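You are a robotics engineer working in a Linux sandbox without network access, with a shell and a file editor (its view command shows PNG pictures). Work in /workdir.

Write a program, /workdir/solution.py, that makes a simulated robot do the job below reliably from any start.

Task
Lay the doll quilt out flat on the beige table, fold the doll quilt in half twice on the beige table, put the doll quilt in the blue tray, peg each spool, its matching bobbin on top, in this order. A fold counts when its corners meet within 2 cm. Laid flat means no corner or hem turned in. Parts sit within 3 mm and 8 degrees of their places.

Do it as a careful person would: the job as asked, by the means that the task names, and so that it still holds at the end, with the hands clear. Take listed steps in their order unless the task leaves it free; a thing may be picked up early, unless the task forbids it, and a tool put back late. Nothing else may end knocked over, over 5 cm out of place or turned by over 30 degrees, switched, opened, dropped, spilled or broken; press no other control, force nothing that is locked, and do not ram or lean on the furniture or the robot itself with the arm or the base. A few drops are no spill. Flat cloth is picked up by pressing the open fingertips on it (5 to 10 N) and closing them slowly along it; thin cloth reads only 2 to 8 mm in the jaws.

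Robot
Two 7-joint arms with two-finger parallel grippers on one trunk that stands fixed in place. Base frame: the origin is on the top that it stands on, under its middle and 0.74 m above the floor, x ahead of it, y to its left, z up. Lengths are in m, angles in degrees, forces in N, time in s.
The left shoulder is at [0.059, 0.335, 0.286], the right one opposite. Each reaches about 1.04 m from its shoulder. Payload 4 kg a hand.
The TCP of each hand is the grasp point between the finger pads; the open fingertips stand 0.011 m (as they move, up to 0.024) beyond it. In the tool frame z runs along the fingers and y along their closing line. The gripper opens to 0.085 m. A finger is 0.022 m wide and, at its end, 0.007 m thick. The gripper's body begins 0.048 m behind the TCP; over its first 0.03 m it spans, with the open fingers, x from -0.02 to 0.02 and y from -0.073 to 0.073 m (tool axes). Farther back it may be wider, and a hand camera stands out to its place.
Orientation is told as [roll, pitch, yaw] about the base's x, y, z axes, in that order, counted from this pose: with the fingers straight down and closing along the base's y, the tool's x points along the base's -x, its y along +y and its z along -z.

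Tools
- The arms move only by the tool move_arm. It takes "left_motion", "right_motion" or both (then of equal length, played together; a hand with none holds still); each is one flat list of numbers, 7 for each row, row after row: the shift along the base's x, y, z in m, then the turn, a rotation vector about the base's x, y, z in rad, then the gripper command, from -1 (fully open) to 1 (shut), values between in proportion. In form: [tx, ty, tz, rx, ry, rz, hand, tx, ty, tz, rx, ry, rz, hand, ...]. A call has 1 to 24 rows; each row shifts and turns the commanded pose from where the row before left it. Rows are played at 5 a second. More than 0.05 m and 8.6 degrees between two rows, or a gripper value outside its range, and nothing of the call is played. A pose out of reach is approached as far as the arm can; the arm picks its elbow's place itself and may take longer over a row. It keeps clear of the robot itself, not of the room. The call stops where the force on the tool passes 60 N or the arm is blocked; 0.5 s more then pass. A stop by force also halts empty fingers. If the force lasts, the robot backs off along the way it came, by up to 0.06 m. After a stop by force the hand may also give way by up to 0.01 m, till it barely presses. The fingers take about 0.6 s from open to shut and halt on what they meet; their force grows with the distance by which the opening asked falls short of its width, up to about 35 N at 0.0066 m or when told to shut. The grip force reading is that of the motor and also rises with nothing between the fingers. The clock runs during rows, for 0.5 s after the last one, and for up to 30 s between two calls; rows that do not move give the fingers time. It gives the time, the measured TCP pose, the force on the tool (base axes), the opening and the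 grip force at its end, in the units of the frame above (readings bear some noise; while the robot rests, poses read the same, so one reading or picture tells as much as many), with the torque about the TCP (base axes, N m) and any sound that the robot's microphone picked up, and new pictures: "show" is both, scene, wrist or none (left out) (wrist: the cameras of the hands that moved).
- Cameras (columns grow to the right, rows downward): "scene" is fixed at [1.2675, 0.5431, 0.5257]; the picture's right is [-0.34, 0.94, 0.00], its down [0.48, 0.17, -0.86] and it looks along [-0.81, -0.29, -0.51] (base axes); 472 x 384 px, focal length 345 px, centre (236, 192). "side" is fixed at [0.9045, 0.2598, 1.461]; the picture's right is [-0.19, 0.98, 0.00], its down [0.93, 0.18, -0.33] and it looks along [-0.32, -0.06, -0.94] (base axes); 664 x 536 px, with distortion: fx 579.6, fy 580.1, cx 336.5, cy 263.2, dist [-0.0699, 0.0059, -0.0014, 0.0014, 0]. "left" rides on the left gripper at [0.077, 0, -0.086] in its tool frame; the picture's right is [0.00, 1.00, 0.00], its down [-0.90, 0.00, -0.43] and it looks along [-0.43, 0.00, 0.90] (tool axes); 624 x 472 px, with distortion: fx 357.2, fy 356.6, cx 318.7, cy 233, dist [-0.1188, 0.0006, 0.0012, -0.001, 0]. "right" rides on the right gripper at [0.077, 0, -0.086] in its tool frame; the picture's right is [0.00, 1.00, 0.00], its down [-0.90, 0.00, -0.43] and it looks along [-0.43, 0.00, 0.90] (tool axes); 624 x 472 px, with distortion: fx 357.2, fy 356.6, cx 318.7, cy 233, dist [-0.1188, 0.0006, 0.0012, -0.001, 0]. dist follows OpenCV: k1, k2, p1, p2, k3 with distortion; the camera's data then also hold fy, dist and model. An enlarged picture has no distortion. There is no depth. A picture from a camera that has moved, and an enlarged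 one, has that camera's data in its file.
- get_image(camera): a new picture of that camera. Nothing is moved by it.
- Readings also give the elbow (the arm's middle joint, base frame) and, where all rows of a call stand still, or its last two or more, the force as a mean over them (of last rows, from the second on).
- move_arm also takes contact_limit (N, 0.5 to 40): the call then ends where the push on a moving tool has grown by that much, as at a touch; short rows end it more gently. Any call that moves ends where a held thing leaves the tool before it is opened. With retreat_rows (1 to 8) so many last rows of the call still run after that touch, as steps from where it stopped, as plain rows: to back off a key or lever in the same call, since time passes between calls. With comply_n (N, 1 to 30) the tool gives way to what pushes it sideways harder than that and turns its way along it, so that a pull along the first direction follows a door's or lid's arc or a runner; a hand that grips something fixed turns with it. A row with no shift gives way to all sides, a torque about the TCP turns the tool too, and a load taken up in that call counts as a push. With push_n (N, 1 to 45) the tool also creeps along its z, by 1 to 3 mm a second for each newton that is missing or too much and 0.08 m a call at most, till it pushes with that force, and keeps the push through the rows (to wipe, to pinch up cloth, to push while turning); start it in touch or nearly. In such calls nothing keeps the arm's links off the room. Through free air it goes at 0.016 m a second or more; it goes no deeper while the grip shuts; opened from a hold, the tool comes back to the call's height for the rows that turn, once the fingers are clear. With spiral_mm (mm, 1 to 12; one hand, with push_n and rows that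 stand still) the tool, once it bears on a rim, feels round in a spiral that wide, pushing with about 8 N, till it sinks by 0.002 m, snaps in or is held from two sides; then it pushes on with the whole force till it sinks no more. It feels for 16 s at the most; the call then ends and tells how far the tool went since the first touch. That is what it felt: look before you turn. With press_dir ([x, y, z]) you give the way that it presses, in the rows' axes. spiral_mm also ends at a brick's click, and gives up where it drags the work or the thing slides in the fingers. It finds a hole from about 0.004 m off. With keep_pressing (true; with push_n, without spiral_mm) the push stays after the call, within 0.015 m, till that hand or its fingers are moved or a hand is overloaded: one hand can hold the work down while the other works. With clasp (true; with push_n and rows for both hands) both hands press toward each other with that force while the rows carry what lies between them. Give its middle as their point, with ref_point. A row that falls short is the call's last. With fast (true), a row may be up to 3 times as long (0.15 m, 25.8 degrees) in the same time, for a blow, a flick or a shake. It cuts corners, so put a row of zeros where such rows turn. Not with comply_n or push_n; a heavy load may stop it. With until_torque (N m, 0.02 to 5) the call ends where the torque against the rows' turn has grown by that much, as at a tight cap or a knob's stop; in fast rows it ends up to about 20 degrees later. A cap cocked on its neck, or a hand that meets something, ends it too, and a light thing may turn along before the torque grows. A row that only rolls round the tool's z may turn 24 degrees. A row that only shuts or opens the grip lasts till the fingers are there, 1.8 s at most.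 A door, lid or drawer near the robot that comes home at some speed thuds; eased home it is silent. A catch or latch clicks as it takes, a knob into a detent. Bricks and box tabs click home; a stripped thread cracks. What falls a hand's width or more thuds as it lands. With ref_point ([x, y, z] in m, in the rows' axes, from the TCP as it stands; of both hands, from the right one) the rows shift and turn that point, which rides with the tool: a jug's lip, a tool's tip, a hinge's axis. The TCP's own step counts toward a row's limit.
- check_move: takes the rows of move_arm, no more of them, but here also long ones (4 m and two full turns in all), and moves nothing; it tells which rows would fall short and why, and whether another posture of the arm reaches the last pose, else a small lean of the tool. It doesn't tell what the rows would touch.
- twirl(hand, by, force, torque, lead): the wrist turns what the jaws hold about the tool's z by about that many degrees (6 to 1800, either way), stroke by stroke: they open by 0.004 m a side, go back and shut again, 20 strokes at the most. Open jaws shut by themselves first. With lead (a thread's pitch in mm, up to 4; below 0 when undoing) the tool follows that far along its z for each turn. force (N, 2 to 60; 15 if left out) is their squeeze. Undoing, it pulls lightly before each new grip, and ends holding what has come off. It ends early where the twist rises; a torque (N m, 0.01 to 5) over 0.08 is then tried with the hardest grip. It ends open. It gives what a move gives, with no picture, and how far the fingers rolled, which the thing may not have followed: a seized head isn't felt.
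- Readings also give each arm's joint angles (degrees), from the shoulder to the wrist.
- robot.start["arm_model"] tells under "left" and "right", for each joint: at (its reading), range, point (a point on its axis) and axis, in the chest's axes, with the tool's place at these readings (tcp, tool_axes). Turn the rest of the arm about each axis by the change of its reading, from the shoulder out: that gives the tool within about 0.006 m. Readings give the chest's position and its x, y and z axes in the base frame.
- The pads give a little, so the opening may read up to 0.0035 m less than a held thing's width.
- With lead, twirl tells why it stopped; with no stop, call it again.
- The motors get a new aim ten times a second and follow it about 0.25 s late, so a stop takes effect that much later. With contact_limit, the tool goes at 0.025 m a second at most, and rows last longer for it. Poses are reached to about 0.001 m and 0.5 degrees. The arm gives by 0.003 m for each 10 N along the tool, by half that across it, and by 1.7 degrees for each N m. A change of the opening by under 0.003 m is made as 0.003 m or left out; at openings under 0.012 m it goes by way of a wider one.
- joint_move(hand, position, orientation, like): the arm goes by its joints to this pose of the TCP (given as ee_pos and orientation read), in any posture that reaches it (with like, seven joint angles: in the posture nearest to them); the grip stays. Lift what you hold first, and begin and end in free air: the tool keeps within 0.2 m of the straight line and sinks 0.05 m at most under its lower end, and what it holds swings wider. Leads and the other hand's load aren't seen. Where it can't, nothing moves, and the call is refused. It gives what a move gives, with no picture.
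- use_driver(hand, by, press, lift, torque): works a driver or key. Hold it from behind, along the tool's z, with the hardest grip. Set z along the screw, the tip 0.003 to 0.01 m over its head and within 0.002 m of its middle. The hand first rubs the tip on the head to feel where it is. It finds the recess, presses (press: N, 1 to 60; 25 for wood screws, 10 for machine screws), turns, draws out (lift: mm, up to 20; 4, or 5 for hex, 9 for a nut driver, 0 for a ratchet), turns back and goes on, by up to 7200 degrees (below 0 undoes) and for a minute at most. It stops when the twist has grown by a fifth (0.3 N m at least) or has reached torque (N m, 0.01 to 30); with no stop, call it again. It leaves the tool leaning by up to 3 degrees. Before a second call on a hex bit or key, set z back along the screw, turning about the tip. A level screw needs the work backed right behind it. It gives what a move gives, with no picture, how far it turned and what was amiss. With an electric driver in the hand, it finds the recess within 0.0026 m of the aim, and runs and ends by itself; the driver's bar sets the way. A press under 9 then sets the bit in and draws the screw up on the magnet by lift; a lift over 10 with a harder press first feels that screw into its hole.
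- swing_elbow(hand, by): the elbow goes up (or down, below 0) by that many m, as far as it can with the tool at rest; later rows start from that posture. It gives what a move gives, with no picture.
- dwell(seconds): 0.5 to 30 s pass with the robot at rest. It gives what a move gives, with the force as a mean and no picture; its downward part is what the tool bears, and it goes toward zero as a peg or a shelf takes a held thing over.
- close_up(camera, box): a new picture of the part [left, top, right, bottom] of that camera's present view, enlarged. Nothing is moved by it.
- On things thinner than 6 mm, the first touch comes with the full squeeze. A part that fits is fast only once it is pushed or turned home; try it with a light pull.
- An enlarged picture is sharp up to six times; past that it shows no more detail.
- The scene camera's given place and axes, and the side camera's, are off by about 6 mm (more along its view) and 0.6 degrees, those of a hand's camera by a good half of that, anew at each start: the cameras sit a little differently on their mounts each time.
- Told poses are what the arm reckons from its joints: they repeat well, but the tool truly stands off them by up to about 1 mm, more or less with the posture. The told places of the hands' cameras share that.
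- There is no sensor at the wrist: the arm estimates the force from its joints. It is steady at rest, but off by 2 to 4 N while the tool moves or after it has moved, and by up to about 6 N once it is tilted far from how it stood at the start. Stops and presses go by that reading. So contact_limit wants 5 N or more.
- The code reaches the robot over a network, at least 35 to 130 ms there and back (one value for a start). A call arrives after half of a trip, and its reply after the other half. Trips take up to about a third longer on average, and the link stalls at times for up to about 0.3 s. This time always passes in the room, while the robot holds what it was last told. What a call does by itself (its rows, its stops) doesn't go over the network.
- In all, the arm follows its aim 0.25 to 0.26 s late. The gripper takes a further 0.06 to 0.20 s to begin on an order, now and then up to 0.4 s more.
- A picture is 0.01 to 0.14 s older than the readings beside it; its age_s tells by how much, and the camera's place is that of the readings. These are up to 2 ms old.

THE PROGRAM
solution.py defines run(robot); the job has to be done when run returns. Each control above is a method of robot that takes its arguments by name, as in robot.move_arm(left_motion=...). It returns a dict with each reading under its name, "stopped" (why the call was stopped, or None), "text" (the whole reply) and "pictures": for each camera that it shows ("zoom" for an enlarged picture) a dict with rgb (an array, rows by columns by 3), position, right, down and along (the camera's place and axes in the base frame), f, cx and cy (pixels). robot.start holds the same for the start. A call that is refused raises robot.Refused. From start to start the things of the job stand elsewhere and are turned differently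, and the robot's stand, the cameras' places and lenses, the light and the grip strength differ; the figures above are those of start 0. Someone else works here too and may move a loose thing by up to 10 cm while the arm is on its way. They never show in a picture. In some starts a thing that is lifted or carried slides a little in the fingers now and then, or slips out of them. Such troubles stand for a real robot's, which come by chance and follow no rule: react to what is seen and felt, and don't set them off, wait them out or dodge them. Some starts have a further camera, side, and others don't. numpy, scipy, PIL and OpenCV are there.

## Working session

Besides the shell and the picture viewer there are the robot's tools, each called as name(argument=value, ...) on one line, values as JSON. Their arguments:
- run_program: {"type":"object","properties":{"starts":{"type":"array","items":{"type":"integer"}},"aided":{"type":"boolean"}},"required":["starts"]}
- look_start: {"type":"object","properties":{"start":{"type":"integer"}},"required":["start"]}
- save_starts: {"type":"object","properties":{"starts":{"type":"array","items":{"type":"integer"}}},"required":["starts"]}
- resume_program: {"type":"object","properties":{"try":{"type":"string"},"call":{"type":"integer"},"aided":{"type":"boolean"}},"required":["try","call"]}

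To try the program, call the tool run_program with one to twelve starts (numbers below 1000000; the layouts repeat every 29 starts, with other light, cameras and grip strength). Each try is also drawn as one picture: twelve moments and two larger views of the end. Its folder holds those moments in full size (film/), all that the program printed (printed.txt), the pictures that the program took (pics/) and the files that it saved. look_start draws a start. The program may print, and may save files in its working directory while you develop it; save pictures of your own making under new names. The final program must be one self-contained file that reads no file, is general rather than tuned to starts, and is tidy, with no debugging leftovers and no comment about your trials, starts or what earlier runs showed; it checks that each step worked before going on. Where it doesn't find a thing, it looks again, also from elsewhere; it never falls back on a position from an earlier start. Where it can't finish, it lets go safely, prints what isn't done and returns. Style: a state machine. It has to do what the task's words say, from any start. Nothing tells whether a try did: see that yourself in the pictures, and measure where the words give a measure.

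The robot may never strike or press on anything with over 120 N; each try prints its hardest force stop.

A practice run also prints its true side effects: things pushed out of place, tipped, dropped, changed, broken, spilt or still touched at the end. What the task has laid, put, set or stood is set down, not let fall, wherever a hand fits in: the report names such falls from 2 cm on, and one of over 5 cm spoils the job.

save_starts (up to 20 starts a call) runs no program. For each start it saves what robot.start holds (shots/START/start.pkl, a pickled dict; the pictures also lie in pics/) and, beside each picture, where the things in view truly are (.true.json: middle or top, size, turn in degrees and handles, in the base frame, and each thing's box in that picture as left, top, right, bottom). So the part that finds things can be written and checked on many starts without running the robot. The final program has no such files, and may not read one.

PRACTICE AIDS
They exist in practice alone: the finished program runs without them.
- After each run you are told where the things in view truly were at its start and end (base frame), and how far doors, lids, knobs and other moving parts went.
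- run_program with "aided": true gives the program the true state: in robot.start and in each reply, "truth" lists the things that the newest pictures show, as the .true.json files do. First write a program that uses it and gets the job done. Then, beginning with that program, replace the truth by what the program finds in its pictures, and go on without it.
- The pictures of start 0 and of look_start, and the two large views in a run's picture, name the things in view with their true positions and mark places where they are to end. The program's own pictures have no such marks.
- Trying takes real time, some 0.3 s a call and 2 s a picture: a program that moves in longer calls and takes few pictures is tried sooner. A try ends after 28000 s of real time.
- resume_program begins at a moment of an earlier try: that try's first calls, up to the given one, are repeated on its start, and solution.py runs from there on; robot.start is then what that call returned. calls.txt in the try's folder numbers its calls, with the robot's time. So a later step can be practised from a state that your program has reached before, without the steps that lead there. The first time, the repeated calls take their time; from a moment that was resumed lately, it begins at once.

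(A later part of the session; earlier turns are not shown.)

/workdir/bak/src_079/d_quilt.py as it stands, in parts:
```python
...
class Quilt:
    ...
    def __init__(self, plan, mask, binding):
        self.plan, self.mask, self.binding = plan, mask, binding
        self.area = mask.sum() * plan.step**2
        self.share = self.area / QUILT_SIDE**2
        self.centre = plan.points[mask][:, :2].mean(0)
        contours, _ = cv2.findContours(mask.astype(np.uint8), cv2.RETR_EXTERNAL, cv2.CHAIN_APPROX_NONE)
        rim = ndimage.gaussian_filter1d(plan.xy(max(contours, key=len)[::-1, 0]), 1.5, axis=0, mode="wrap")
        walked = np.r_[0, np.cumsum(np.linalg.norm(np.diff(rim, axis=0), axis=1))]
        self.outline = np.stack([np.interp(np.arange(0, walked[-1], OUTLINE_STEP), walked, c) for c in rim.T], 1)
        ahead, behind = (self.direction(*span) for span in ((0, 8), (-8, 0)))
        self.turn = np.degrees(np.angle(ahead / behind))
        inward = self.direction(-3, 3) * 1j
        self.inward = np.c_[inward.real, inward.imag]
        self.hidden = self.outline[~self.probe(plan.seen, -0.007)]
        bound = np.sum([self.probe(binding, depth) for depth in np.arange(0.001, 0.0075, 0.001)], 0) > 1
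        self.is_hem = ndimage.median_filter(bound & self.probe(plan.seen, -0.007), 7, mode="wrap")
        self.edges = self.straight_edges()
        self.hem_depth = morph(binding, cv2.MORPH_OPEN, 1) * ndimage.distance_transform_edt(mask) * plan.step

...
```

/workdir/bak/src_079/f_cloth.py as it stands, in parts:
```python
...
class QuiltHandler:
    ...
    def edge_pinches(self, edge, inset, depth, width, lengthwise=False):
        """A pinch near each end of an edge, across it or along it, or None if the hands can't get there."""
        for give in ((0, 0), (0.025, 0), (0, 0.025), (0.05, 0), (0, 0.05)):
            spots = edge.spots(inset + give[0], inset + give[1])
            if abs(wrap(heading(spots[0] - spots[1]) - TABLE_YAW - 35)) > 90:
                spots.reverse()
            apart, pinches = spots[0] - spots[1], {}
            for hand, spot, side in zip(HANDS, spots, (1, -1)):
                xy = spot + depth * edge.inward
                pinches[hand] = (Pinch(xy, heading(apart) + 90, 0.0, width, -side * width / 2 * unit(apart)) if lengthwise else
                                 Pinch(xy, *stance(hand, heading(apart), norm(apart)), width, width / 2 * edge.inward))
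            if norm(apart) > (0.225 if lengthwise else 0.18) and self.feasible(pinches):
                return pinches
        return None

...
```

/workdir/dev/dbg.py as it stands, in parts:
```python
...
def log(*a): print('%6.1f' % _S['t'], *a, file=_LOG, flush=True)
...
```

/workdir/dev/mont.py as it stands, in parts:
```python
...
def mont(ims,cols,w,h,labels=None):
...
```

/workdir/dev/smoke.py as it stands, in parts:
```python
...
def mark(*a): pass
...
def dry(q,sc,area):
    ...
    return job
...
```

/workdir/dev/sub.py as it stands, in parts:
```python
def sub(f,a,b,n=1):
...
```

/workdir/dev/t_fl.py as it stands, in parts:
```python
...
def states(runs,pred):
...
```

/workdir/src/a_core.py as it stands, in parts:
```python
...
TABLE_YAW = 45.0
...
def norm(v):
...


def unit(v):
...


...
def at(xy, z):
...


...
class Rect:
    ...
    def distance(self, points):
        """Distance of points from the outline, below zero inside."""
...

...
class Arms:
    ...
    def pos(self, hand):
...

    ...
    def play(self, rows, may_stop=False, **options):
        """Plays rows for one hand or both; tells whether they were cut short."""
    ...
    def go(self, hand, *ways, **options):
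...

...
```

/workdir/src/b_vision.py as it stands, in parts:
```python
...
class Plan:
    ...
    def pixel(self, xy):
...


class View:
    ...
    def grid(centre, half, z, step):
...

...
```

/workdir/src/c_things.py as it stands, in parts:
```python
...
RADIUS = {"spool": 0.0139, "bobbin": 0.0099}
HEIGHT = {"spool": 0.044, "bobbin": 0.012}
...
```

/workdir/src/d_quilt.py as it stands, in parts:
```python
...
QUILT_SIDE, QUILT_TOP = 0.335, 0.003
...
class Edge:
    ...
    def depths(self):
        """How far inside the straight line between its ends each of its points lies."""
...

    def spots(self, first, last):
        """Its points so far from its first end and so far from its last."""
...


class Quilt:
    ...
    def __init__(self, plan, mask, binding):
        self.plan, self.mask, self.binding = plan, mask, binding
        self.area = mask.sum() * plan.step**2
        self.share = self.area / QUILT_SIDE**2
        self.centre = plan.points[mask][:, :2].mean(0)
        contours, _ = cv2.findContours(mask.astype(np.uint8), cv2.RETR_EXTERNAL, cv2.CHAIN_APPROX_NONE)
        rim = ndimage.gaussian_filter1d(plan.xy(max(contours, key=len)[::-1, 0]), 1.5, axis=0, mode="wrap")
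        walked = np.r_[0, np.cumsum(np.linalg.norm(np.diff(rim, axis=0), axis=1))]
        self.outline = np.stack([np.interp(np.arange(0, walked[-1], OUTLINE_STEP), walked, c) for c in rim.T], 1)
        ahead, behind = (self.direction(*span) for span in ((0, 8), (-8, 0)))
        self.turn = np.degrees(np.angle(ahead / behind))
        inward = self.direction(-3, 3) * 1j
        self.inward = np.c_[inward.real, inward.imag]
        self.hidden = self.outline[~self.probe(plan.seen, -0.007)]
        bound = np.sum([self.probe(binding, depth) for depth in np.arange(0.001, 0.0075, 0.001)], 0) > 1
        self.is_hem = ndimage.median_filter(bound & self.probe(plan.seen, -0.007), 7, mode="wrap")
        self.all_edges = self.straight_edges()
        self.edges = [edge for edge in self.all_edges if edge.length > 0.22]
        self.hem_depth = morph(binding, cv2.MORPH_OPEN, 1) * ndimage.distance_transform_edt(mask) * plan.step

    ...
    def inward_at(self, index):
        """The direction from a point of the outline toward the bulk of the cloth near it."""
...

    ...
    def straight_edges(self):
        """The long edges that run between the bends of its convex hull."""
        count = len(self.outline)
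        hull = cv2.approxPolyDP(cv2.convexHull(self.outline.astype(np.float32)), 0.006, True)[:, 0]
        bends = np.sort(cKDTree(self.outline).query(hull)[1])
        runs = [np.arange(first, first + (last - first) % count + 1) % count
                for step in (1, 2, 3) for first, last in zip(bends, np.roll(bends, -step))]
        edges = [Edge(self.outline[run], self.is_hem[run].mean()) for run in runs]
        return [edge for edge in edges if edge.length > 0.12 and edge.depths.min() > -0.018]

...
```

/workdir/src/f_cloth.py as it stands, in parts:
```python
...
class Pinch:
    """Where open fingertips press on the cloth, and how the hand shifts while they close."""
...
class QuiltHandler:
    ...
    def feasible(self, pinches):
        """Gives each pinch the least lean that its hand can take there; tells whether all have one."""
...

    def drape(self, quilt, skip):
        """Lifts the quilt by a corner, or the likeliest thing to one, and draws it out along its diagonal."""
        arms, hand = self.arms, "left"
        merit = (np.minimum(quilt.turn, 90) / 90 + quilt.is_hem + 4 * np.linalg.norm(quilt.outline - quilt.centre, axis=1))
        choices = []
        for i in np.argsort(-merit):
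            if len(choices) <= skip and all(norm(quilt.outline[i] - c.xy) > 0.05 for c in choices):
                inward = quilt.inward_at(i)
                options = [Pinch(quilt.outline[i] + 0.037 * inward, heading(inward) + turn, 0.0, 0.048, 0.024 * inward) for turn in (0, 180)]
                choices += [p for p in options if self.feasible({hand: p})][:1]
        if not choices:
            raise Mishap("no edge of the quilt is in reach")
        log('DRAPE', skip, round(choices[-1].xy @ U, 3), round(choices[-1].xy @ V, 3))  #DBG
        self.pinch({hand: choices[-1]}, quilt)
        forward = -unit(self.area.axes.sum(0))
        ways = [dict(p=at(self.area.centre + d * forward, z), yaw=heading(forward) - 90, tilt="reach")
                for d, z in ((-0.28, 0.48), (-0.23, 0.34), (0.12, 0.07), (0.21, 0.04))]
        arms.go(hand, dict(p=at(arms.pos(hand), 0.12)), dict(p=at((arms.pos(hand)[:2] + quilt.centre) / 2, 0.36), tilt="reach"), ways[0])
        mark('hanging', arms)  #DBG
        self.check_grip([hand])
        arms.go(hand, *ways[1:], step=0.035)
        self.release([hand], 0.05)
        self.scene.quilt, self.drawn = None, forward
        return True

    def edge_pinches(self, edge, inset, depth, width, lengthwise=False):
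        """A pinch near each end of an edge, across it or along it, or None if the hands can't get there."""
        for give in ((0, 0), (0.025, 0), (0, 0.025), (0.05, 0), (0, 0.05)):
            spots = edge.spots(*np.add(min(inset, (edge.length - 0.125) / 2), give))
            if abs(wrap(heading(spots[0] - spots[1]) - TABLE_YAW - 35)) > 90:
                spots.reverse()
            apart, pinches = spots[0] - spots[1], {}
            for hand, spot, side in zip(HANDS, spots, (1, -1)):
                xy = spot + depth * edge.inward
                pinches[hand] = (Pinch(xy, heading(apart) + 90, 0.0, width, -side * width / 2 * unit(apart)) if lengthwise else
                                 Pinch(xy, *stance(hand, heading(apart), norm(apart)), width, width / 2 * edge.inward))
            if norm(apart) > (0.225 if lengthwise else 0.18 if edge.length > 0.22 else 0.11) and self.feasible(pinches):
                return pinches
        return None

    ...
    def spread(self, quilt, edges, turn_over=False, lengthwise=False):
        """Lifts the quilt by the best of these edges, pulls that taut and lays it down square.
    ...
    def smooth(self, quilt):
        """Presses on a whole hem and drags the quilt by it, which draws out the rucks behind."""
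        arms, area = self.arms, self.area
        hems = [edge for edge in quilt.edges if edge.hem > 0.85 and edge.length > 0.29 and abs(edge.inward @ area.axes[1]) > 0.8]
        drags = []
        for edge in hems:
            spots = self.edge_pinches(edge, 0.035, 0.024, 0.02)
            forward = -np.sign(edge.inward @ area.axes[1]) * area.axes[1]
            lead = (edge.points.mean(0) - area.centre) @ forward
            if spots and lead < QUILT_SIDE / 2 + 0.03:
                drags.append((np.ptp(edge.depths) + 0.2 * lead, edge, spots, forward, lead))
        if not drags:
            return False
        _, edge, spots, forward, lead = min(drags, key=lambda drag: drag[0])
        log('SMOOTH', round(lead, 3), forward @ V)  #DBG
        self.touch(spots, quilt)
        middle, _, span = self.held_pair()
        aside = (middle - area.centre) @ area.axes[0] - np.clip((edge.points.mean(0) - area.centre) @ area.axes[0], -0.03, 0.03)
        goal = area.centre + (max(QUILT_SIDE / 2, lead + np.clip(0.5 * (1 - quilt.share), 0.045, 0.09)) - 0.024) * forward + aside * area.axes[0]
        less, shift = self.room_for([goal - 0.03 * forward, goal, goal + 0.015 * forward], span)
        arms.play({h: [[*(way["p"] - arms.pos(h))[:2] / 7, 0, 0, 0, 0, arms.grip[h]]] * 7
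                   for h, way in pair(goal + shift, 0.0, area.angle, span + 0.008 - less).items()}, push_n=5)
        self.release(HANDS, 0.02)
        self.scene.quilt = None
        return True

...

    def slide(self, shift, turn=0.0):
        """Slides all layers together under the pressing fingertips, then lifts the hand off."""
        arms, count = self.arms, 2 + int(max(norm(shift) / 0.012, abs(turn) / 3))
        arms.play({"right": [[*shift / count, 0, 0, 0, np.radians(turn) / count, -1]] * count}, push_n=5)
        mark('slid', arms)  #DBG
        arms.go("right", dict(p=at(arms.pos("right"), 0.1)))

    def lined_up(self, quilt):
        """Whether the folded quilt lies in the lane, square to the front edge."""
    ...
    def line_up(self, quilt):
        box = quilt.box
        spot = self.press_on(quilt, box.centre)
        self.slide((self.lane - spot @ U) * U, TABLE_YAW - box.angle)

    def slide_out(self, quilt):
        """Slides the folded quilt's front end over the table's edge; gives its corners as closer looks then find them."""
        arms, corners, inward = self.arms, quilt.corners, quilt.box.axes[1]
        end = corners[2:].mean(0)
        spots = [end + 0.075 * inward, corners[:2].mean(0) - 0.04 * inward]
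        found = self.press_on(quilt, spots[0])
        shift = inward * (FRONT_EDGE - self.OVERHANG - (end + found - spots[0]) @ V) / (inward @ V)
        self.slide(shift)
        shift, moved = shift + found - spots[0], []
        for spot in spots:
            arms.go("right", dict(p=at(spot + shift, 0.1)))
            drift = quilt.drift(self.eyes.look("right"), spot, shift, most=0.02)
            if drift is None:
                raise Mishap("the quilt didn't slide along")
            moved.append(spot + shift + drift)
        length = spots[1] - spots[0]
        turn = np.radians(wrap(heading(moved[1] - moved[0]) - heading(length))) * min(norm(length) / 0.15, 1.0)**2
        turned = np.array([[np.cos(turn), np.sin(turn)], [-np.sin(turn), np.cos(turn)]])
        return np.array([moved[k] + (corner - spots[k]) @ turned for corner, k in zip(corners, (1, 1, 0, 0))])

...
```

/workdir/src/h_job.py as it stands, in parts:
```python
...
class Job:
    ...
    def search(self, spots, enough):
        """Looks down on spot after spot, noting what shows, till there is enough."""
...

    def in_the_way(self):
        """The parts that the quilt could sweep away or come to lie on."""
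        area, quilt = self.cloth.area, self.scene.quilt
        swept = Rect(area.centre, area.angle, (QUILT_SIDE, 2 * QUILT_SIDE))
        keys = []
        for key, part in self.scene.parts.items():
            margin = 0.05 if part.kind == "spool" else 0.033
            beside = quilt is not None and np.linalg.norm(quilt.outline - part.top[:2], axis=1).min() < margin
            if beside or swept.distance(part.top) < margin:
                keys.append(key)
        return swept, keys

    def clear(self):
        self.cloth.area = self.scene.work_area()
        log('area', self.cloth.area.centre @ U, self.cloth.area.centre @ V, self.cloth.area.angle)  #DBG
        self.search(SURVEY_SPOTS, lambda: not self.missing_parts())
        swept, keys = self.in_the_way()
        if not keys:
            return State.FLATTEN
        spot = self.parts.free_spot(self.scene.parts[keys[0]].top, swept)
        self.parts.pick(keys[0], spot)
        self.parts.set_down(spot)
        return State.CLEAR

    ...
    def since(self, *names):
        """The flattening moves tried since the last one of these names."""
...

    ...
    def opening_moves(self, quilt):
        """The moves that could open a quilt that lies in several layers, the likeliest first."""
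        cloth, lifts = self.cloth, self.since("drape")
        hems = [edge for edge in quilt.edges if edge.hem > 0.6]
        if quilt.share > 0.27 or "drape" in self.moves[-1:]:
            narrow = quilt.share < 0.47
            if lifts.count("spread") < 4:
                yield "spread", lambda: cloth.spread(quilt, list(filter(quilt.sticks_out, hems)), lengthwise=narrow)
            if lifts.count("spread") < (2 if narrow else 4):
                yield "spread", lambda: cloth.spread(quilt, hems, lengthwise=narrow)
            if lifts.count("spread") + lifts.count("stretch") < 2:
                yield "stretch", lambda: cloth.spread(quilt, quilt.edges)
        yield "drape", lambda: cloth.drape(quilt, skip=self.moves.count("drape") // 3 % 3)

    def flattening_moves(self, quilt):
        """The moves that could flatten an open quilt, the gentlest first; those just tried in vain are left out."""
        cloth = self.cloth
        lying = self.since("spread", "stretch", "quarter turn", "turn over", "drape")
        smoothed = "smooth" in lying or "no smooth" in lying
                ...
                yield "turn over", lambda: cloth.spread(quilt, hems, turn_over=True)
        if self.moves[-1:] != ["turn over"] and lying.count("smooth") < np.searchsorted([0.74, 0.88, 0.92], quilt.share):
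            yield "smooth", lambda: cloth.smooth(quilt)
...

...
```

View /tmp/m.png

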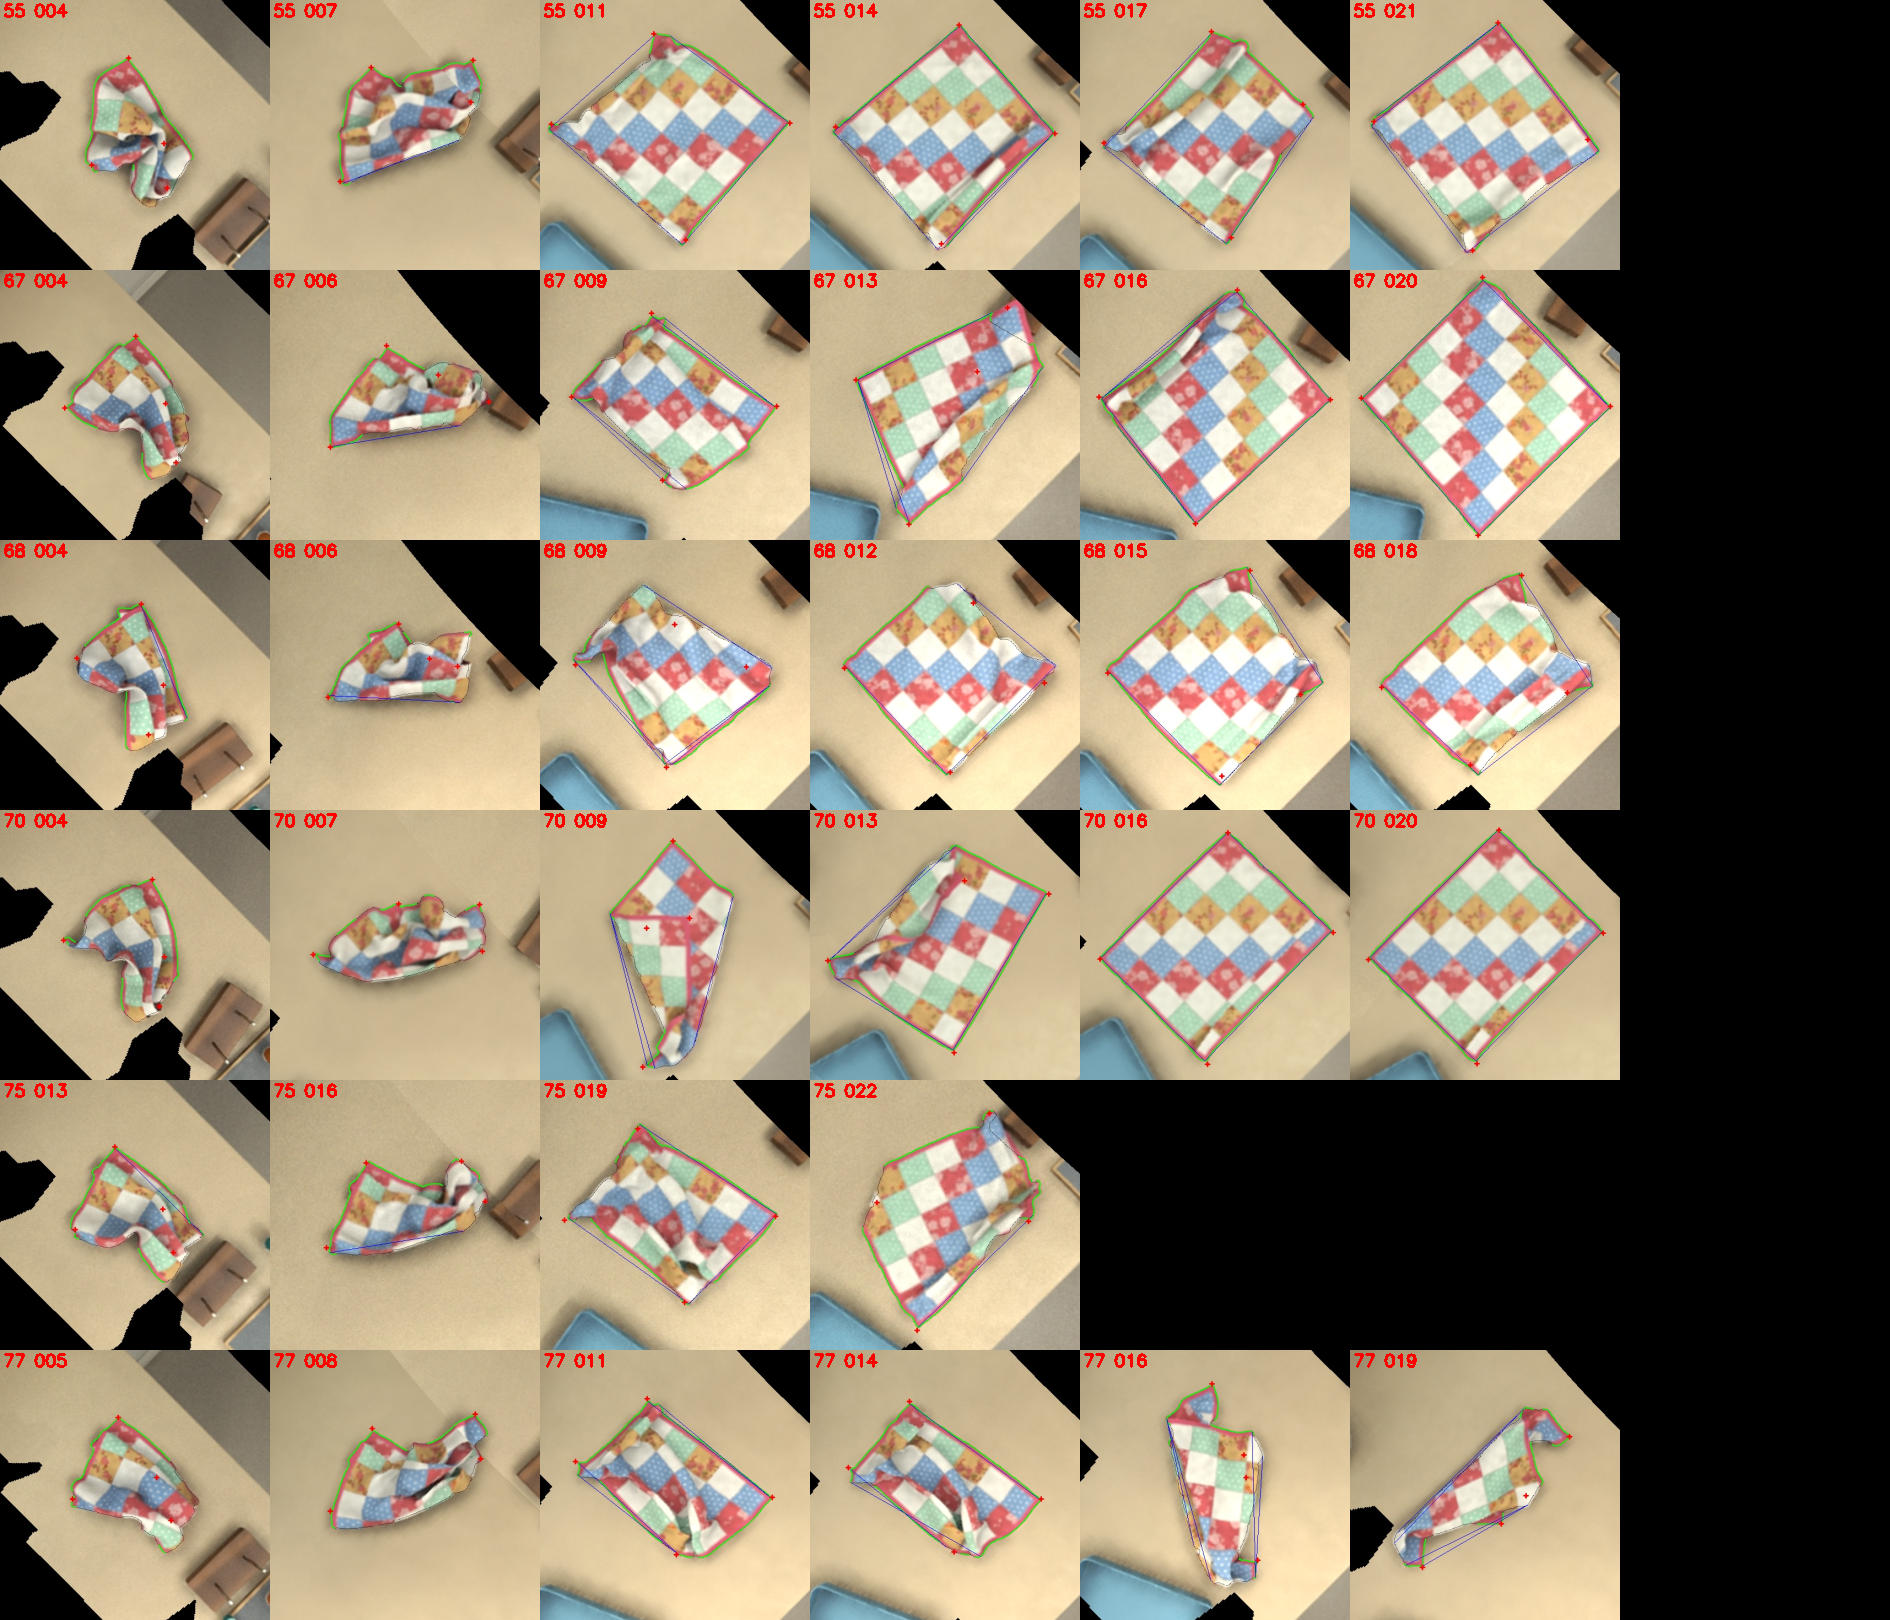

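```bash
cd /workdir && python3 - <<'E'
import glob,re
rows=[]
for d in sorted(glob.glob('runs/07[0-9]_*')+glob.glob('runs/08*_*')):
    try: L=open(d+'/log.txt').read().split('\n')
    except: continue
    last=None; prev=None; pend=None; lastrel=None
    for l in L:
        m=re.search(r'quilt area (\S+).*top (\S+)',l)
        if m:
            a=float(m.group(1))
            if pend: rows.append((d[5:],)+pend+(a,)); pend=None
            prev=(a,float(m.group(2)))
        if 'SPREAD' in l: last='L'
        if 'DRAPE' in l: last='D'
        if 'WIPE' in l or 'IRON' in l: last='o'
        m=re.search(r'SMOOTH (\S+) (\S+)',l)
        if m and prev: pend=(last,float(m.group(1)),float(m.group(2)),prev[0],prev[1]); last='S'
for r in rows:
    if r[1]=='L': print(r[0],'lead %.3f dir %+.0f  %.2f top %.0f -> %.2f'%(r[2],r[3],r[4],r[5]*1000,r[6]))
E
```

```text
070_start30 lead 0.123 dir +1  0.79 top 39 -> 0.94
070_start31 lead 0.123 dir -1  0.84 top 19 -> 0.98
070_start32 lead 0.104 dir -1  0.74 top 24 -> 0.79
070_start32 lead 0.134 dir +1  0.85 top 29 -> 0.97
070_start33 lead 0.123 dir +1  0.87 top 21 -> 0.96
070_start35 lead 0.112 dir +1  0.87 top 28 -> 0.89
070_start35 lead 0.128 dir -1  0.82 top 32 -> 0.87
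070_start35 lead 0.122 dir +1  0.80 top 28 -> 0.88
070_start36 lead 0.116 dir +1  0.78 top 12 -> 0.79
070_start36 lead 0.123 dir -1  0.85 top 27 -> 0.99
070_start37 lead 0.126 dir +1  0.82 top 32 -> 0.97
070_start38 lead 0.081 dir +1  0.76 top 27 -> 0.86
070_start38 lead 0.122 dir -1  0.77 top 9 -> 0.78
070_start38 lead 0.130 dir +1  0.88 top 26 -> 0.98
070_start39 lead 0.122 dir -1  0.88 top 22 -> 0.97
070_start40 lead 0.110 dir -1  0.84 top 29 -> 0.91
070_start40 lead 0.123 dir +1  0.84 top 31 -> 0.97
075_start41 lead 0.104 dir -1  0.79 top 38 -> 0.88
075_start41 lead 0.159 dir -1  0.75 top 30 -> 0.75
075_start41 lead 0.129 dir -1  0.83 top 17 -> 0.88
075_start42 lead 0.111 dir +1  0.77 top 28 -> 0.96
075_start42 lead 0.125 dir -1  0.80 top 34 -> 0.80
075_start42 lead 0.135 dir +1  0.84 top 23 -> 0.99
075_start43 lead 0.124 dir +1  0.85 top 23 -> 0.96
075_start45 lead 0.119 dir +1  0.81 top 29 -> 0.98
075_start46 lead 0.125 dir -1  0.83 top 27 -> 0.94
075_start47 lead 0.105 dir -1  0.79 top 33 -> 0.97
075_start49 lead 0.114 dir +1  0.79 top 24 -> 0.81
075_start49 lead 0.126 dir -1  0.84 top 25 -> 0.97
075_start50 lead 0.118 dir +1  0.78 top 30 -> 0.89
075_start50 lead 0.132 dir +1  0.84 top 18 -> 0.98
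075_start51 lead 0.114 dir -1  0.89 top 19 -> 0.94
075_start52 lead 0.108 dir -1  0.76 top 29 -> 0.92
078_start51 lead 0.166 dir -1  0.91 top 21 -> 0.96
079_start51 lead 0.164 dir -1  0.92 top 21 -> 0.95
080_start57 lead 0.109 dir -1  0.74 top 28 -> 0.88
080_start62 lead 0.122 dir -1  0.84 top 25 -> 0.86
081_start57 lead 0.116 dir -1  0.83 top 24 -> 0.99
081_start61 lead 0.054 dir -1  0.75 top 28 -> 0.90
081_start67 lead 0.122 dir -1  0.80 top 27 -> 0.95
081_start70 lead 0.131 dir +1  0.79 top 17 -> 0.80
081_start71 lead 0.112 dir -1  0.80 top 25 -> 0.96
081_start74 lead 0.117 dir -1  0.83 top 19 -> 0.97
081_start76 lead 0.114 dir -1  0.78 top 23 -> 0.80
081_start80 lead 0.122 dir -1  0.80 top 27 -> 0.94
```

```bash
cd /workdir && sed -n 140,290p src/g_parts.py
```

```text
        self.arms.go(self.HAND, dict(p=at(self.arms.pos(self.HAND), z)), step=0.005, contact_limit=6)
        self.check_grip()

    def let_go(self):
        arms, hand = self.arms, self.HAND
        arms.set_gap([hand], arms.gap(hand) + self.JAW_ROOM)
        self.hold = None
        arms.go(hand, dict(p=at(arms.pos(hand), self.CLEAR_HEIGHT)), step=0.03)

    def ground(self, xy):
        board = self.scene.board
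        return BOARD_TOP if board is not None and board.distance(xy) < 0 else 0.0

    def free_spot(self, near, keep_off=None):
        """The level spot nearest to this one with room for the hand round it, well in from the table's edges."""
        scene = self.scene
        spots = View.grid(SHOULDER[self.HAND], 0.8, 0.0, 0.01).reshape(-1, 3)[:, :2]
        reach = np.linalg.norm(spots - SHOULDER[self.HAND][:2], axis=1)
        spots = spots[on_table(spots, 0.06) & (spots @ V < 0.12) & (reach > 0.36) & (reach < 0.78)]
        for rect, inside in ((scene.board, -0.025), (scene.tray, -1.0)):
            if rect is not None:
                spots = spots[(rect.distance(spots) > 0.035) | (rect.distance(spots) < inside)]
        if scene.quilt is not None:
            spots = spots[~scene.quilt.covers(spots)]
        points = scene.obstacles()
        room = cKDTree(points[points[:, 2] > BOARD_TOP, :2]).query(spots)[0]
        if keep_off is not None:
            room = np.minimum(room, keep_off.distance(spots) - 0.015)
        return spots[(np.linalg.norm(spots - near[:2], axis=1) - 30 * np.minimum(room, 0.055)).argmin()]

    def set_down(self, xy, yaws=None):
        """Puts the held part down the way up that it was taken."""
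        hold, part = self.hold, self.hold.part
        top = at(xy, self.ground(xy) + (HEIGHT[part.kind] if part.upright else part.top[2]))
        poses = [(yaw, hold.lean) for yaw in (self.yaws(xy) if yaws is None else yaws)]
        yaw, _ = self.choose_pose(lambda yaw, _: hold.tcp(top, yaw), self.arms.gap(self.HAND) + self.JAW_ROOM, poses)
        self.carry(hold.tcp(top, yaw) + [0, 0, 0.02], yaw)
        self.lower(hold.tcp(top, yaw)[2] - 0.012)
        self.let_go()
        self.scene.parts[part.colour, part.kind] = Part(part.kind, part.colour, top, part.lies_along)

    def stand_up(self, key, xy):
        """Takes a part that lies or leans to a clear spot, and there turns it upright if it still lies."""
        arms, hand = self.arms, self.HAND
        sideways = easy_yaw(hand, xy) + 90
        yaw = self.pick(key, xy)
        self.set_down(xy, sideways + yaw - self.hold.part.lies_along + np.array([0, 180]) if self.hold.part.lies_along is not None else None)
        if self.locate(key).upright:
            return
        yaw = self.pick(key, xy, lambda part: [(part.lies_along + turn, 55) for turn in (0, 180)])
        part, lean = self.hold.part, -35 if key[1] == "spool" else 0
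        middle = arms.axes(hand).T @ (at(part.top, RADIUS[part.kind]) - arms.pos(hand))
        low = at(xy, HEIGHT[part.kind] / 2) - tool_axes(yaw, leaning(yaw, lean)) @ middle
        arms.go(hand, dict(p=at(arms.pos(hand), 0.07)), dict(p=at(low, 0.07), yaw=yaw, tilt=leaning(yaw, lean)),
                dict(p=low + [0, 0, 0.018]), step=0.03)
        self.lower(low[2] - 0.006)
        self.let_go()
        self.scene.parts[key] = Part(part.kind, part.colour, at(xy, HEIGHT[part.kind]))

    def see_hold(self, view):
        """Measures where the part sits in the fingers; tells whether it shows upright there."""
        hold = self.hold
        expected = view.tcp + view.tool @ hold.offset
        top, share = fit_face(view, expected, (RADIUS[hold.part.kind], HOLE_RADIUS), 0.005, 0.009)
        log('hold', (top - expected).round(4), round(share, 2))  #DBG
        if abs(top[2] - expected[2]) < 0.004:
            top[2] = expected[2]
        if share > 0.4:
            hold.offset = view.tool.T @ (top - view.tcp)
        return share > 0.4

    def peg_yaw(self, index, seat):
        """The yaw that reaches a peg with the hand well clear of the other one."""
        hold, places = self.hold, peg_places(self.scene.stand)
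        other = Part("spool", None, at(places[1 - index], PEG_TOP)).body()

        def merit(yaw):
            tilt = leaning(yaw, hold.lean)
            room = clearance(hold.tcp(at(places[index], seat), yaw), tool_axes(yaw, tilt),
                             2 * RADIUS[hold.part.kind] + self.JAW_ROOM, other)
            return (all(in_reach(self.HAND, hold.tcp(at(places[index], z), yaw), yaw, tilt) for z in (seat, 0.15)),
                    8000 * min(room, 0.015) - abs(wrap(yaw - easy_yaw(self.HAND, places[index]))))

        yaw = max(self.yaws(places[index]), key=merit)
        return yaw if merit(yaw)[0] else None

    def sight_peg(self, index, yaw):
        """Holds the part above a peg so that the camera sees both; gives the peg's place or None."""
        hold, place = self.hold, peg_places(self.scene.stand)[index]
        axes = tool_axes(yaw, leaning(yaw, hold.lean))
        sight = axes @ Rotation.from_euler("y", -min(hold.lean + 4, 18), degrees=True).apply([0, 0, 1])
        z = hold.tcp(at(place, PEG_TOP + HEIGHT[hold.part.kind] + 0.016), yaw)[2]
        camera = axes @ CAMERA_IN_TOOL
        self.carry(at(place, PEG_TOP) - sight * (z + camera[2] - PEG_TOP) / -sight[2] - camera, yaw)
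        view = self.eyes.look(self.HAND)
        if hold.part.kind == "spool":
            return find_peg_tip(view, place)
        top, share = fit_face(view, at(place, SEAT["spool"]), (RADIUS["spool"],), 0.009)
        log('spool rim', top.round(4), round(share, 2))  #DBG
        return top[:2] if share > 0.7 else None

    def peg(self, index):
        """Threads the held part onto a peg and lets go once it is all the way down; tells whether it went."""
        arms, hand, hold = self.arms, self.HAND, self.hold
        kind = hold.part.kind
        for _ in range(4):
            yaw = self.peg_yaw(index, SEAT[kind])
            if yaw is None:
                break
            pose = dict(yaw=yaw, tilt=leaning(yaw, hold.lean))
            tip = self.sight_peg(index, yaw)
            if tip is None:
                self.carry(at(arms.pos(hand)[:2] + 0.03 * along(yaw), 0.24), yaw)
                self.scene.note_furniture(self.eyes.look(hand))
                continue
            if not self.see_hold(self.eyes.last):
                break
            over = hold.tcp(at(tip, PEG_TOP + HEIGHT[kind] + 0.005), yaw)
            arms.go(hand, dict(p=over + [0, 0, 0.008], **pose), step=0.03)
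            arms.go(hand, dict(p=over, **pose))
            log('over', (arms.pos(hand) - over).round(4), true_over(self, hold.part))  #DBG
            down = hold.tcp(at(tip, SEAT[kind]), yaw)[2]
            self.lower(down - 0.006)
            log('pegged', kind, round(arms.pos(hand)[2] - down, 4), arms.read['left_ft_force'])  #DBG
            if arms.pos(hand)[2] > down + 0.006:
                p0 = arms.pos(hand)  #DBG
                arms.play({hand: [[0, 0, 0, 0, 0, 0, 1]]}, may_stop=True, push_n=8, spiral_mm=7, press_dir=[0, 0, -1])
                log('spiral', (arms.pos(hand) - p0).round(4), round(arms.pos(hand)[2] - down, 4), true_over(self, hold.part), arms.read['stopped'])  #DBG
                self.check_grip()
            if arms.pos(hand)[2] < down + 0.006:
                self.let_go()
                return True
            arms.go(hand, dict(p=at(arms.pos(hand), over[2] + 0.01)), step=0.02)
        return False

    def seated(self, key, index):
        """Whether a part shows as the topmost one on a peg, at the height that it has there."""
        colour, kind = key
        for side in (-1, 1, 0):
            spot = peg_places(self.scene.stand)[index] + 0.05 * side * across(along(self.scene.stand.angle))
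            view = self.eyes.look_down(self.HAND, spot, 0.27)
            self.scene.note_furniture(view)
            top, share = fit_face(view, at(peg_places(self.scene.stand)[index], SEAT[kind]), (RADIUS[kind],), 0.007)
            log('seated', key, (top[:2] - peg_places(self.scene.stand)[index]).round(4), round(share, 2), part_colour(view, kind, top))  #DBG
            if share > 0.6 and part_colour(view, kind, top) in (colour, None):
                return True
        return False
```

```bash
cd /workdir && python3 - <<'E'
exec(open('dev/sub.py').read())
sub('src/d_quilt.py','''        self.all_edges = self.straight_edges()
        self.edges = [edge for edge in self.all_edges if edge.length > 0.22]
''','''        self.edges = self.straight_edges()
''')
sub('src/d_quilt.py','edge.length > 0.12 and edge.depths.min()','edge.length > 0.23 - 0.05 * edge.hem and edge.depths.min()')
sub('src/f_cloth.py','(0.225 if lengthwise else 0.18 if edge.length > 0.22 else 0.11) and','(0.225 if lengthwise else 0.13) and')
sub('src/f_cloth.py','''edge.spots(*np.add(min(inset, (edge.length - 0.125) / 2), give))''','edge.spots(inset + give[0], inset + give[1])')
sub('src/f_cloth.py','''    def drape(self, quilt, skip):
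''','''    def slide(self, hand, shift, turn=0.0, step=0.012):
        """Slides all layers together under the pressing fingertips, then lifts the hand off."""
        arms, count = self.arms, 2 + int(max(norm(shift) / step, abs(turn) / 3))
        arms.play({hand: [[*shift / count, 0, 0, 0, np.radians(turn) / count, arms.grip[hand]]] * count}, push_n=5)
        mark('slid', arms)  #DBG
        arms.go(hand, dict(p=at(arms.pos(hand), 0.1)))

    def tow(self, quilt):
        """Drags a quilt that lies off to the left into both hands' reach, by the near end of a hem, which draws that hem straight."""
        i = (quilt.outline @ unit(0.6 * V - U) + 0.04 * quilt.is_hem).argmax()
        spot = Pinch(quilt.outline[i] + 0.036 * quilt.inward_at(i), TABLE_YAW + 180, 0.0, 0.03)
        if not self.feasible({"left": spot}):
            return False
        log('TOW', spot.xy @ np.c_[U, V], spot.lean)  #DBG
        self.touch({"left": spot}, quilt)
        goal = self.area.centre + 0.12 * V - 0.02 * U
        self.slide("left", goal - spot.xy, step=0.025)
        self.scene.quilt, self.expected, self.drawn = None, goal + 0.15 * U, -V
        return True

    def drape(self, quilt, skip):
''')
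sub('src/f_cloth.py','''    def slide(self, shift, turn=0.0):
        """Slides all layers together under the pressing fingertips, then lifts the hand off."""
        arms, count = self.arms, 2 + int(max(norm(shift) / 0.012, abs(turn) / 3))
        arms.play({"right": [[*shift / count, 0, 0, 0, np.radians(turn) / count, -1]] * count}, push_n=5)
        mark('slid', arms)  #DBG
        arms.go("right", dict(p=at(arms.pos("right"), 0.1)))

''','')
sub('src/f_cloth.py','self.slide((self.lane','self.slide("right", (self.lane')
sub('src/f_cloth.py','        self.slide(shift)\n','        self.slide("right", shift)\n')
sub('src/g_parts.py','keep_off.distance(spots) - 0.015','keep_off.query(spots)[0] - 0.015')
sub('src/h_job.py','''    def in_the_way(self):
        """The parts that the quilt could sweep away or come to lie on."""
        area, quilt = self.cloth.area, self.scene.quilt
        swept = Rect(area.centre, area.angle, (QUILT_SIDE, 2 * QUILT_SIDE))
        keys = []
        for key, part in self.scene.parts.items():
            margin = 0.05 if part.kind == "spool" else 0.033
            beside = quilt is not None and np.linalg.norm(quilt.outline - part.top[:2], axis=1).min() < margin
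            if beside or swept.distance(part.top) < margin:
                keys.append(key)
        return swept, keys
''','''    def swept(self):
        """Points on all of the table that the quilt lies on or will be drawn over."""
        area, quilt = self.cloth.area, self.scene.quilt
        points = [Rect(area.centre, area.angle, (QUILT_SIDE, 2 * QUILT_SIDE)).grid(0.01)]
        if quilt is not None:
            points += [quilt.outline[::3] + d * U for d in np.linspace(0, (area.centre - quilt.centre) @ U, 30)]
        return cKDTree(np.vstack(points))
''')
sub('src/h_job.py','''        swept, keys = self.in_the_way()
''','''        swept = self.swept()
        keys = [key for key, part in self.scene.parts.items() if swept.query(part.top[:2])[0] < RADIUS[part.kind] + HEIGHT[part.kind] / 3 + 0.02]
''')
sub('src/h_job.py','''        cloth, lifts = self.cloth, self.since("drape")
        hems = [edge for edge in quilt.edges if edge.hem > 0.6]
''','''        cloth, lifts = self.cloth, self.since("drape", "tow")
        hems = [edge for edge in quilt.edges if edge.hem > 0.6]
        if (quilt.centre - cloth.area.centre) @ U > 0.2 and self.moves.count("tow") < 3:
            yield "tow", lambda: cloth.tow(quilt)
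        if "tow" in self.moves[-2:]:
            yield "spread", lambda: cloth.spread(quilt, hems)
''')
sub('src/h_job.py','lifts.count("stretch") < 2','lifts.count("stretch") < 3 - (quilt.share < 0.4)')
sub('src/h_job.py','[0.74, 0.88, 0.92]','[0.68, 0.88, 0.92]')
sub('src/f_cloth.py','edge.hem > 0.85 and edge.length > 0.29 and','edge.hem > 0.85 and edge.length > 0.27 and')
sub('dev/fl.sh',"    if 'DRAPE' in l","    if 'TOW ' in l and 'STOW' not in l: out.append('T')\n    if 'DRAPE' in l")
E
grep -n "^RADIUS\|^HEIGHT" src/*.py
cat > /tmp/t.py <<'E'
exec(open('/workdir/dev/smoke.py').read().split("if __name__")[0] if 0 else open('/workdir/dev/smoke.py').read().rsplit("if __name__",1)[0])
ims=[];lab=[]
def draw(q,pts):
    P=q.plan; im=np.ascontiguousarray(P.rgb[...,::-1].clip(0,255).astype(np.uint8)); px=lambda p: tuple(np.round(P.pixel(p)).astype(int).tolist())
    for p in pts: cv2.circle(im,px(p),9,(0,0,0),3)
    c=np.array(px(q.centre)).clip(190,im.shape[0]-190); return im[c[1]-190:c[1]+190,c[0]-190:c[0]+190][::-1]
class Done(Exception): pass
def first_touch(q,sc,area,hist):
    job=dry(q,sc,area); job.moves=hist; got=[]
    def touch(p,quilt): got.extend(x.xy for x in p.values()); raise Done
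    job.cloth.touch=touch; job.cloth.drawn=-V
    try:
        for nm,mv in (job.opening_moves(q) if q.share<.6 else job.flattening_moves(q)):
            job.moves.append(nm)
            if mv(): break
            job.moves[-1]='no '+nm
    except Done: pass
    return got,job.moves[-1]
if __name__=='__main__':
  for d in sorted(glob.glob('/workdir/runs/07[05]_*')+glob.glob('/workdir/runs/080_*'))[:29]:
    name,st,q,T,nxt,sc,area=next(states([d.split('/')[-1]],lambda st,a: st=='FLATTEN'))
    got,nm=first_touch(q,sc,area,[]); ims.append(draw(q,got)); lab.append(name[9:11]+nm+' %.2f'%((q.centre-area['centre'])@U))
  for s in (57,74,76,80,71,61):
    g=states(['081_start%d'%s],lambda st,a: st=='FLATTEN'); next(g); name,st,q,T,nxt,sc,area=next(g)
    got,nm=first_touch(q,sc,area,['tow']); ims.append(draw(q,got)); lab.append(name[9:11]+nm+' %.2f'%((q.centre-area['centre'])@U))
  cv2.imwrite('/tmp/m.png',mont(ims,7,260,260,lab))
E
cp /tmp/t.py dev/t_touch.py; python3 /tmp/t.py
```

```text
src/c_things.py:9:RADIUS = {"spool": 0.0139, "bobbin": 0.0099}
src/c_things.py:10:HEIGHT = {"spool": 0.044, "bobbin": 0.012}
```

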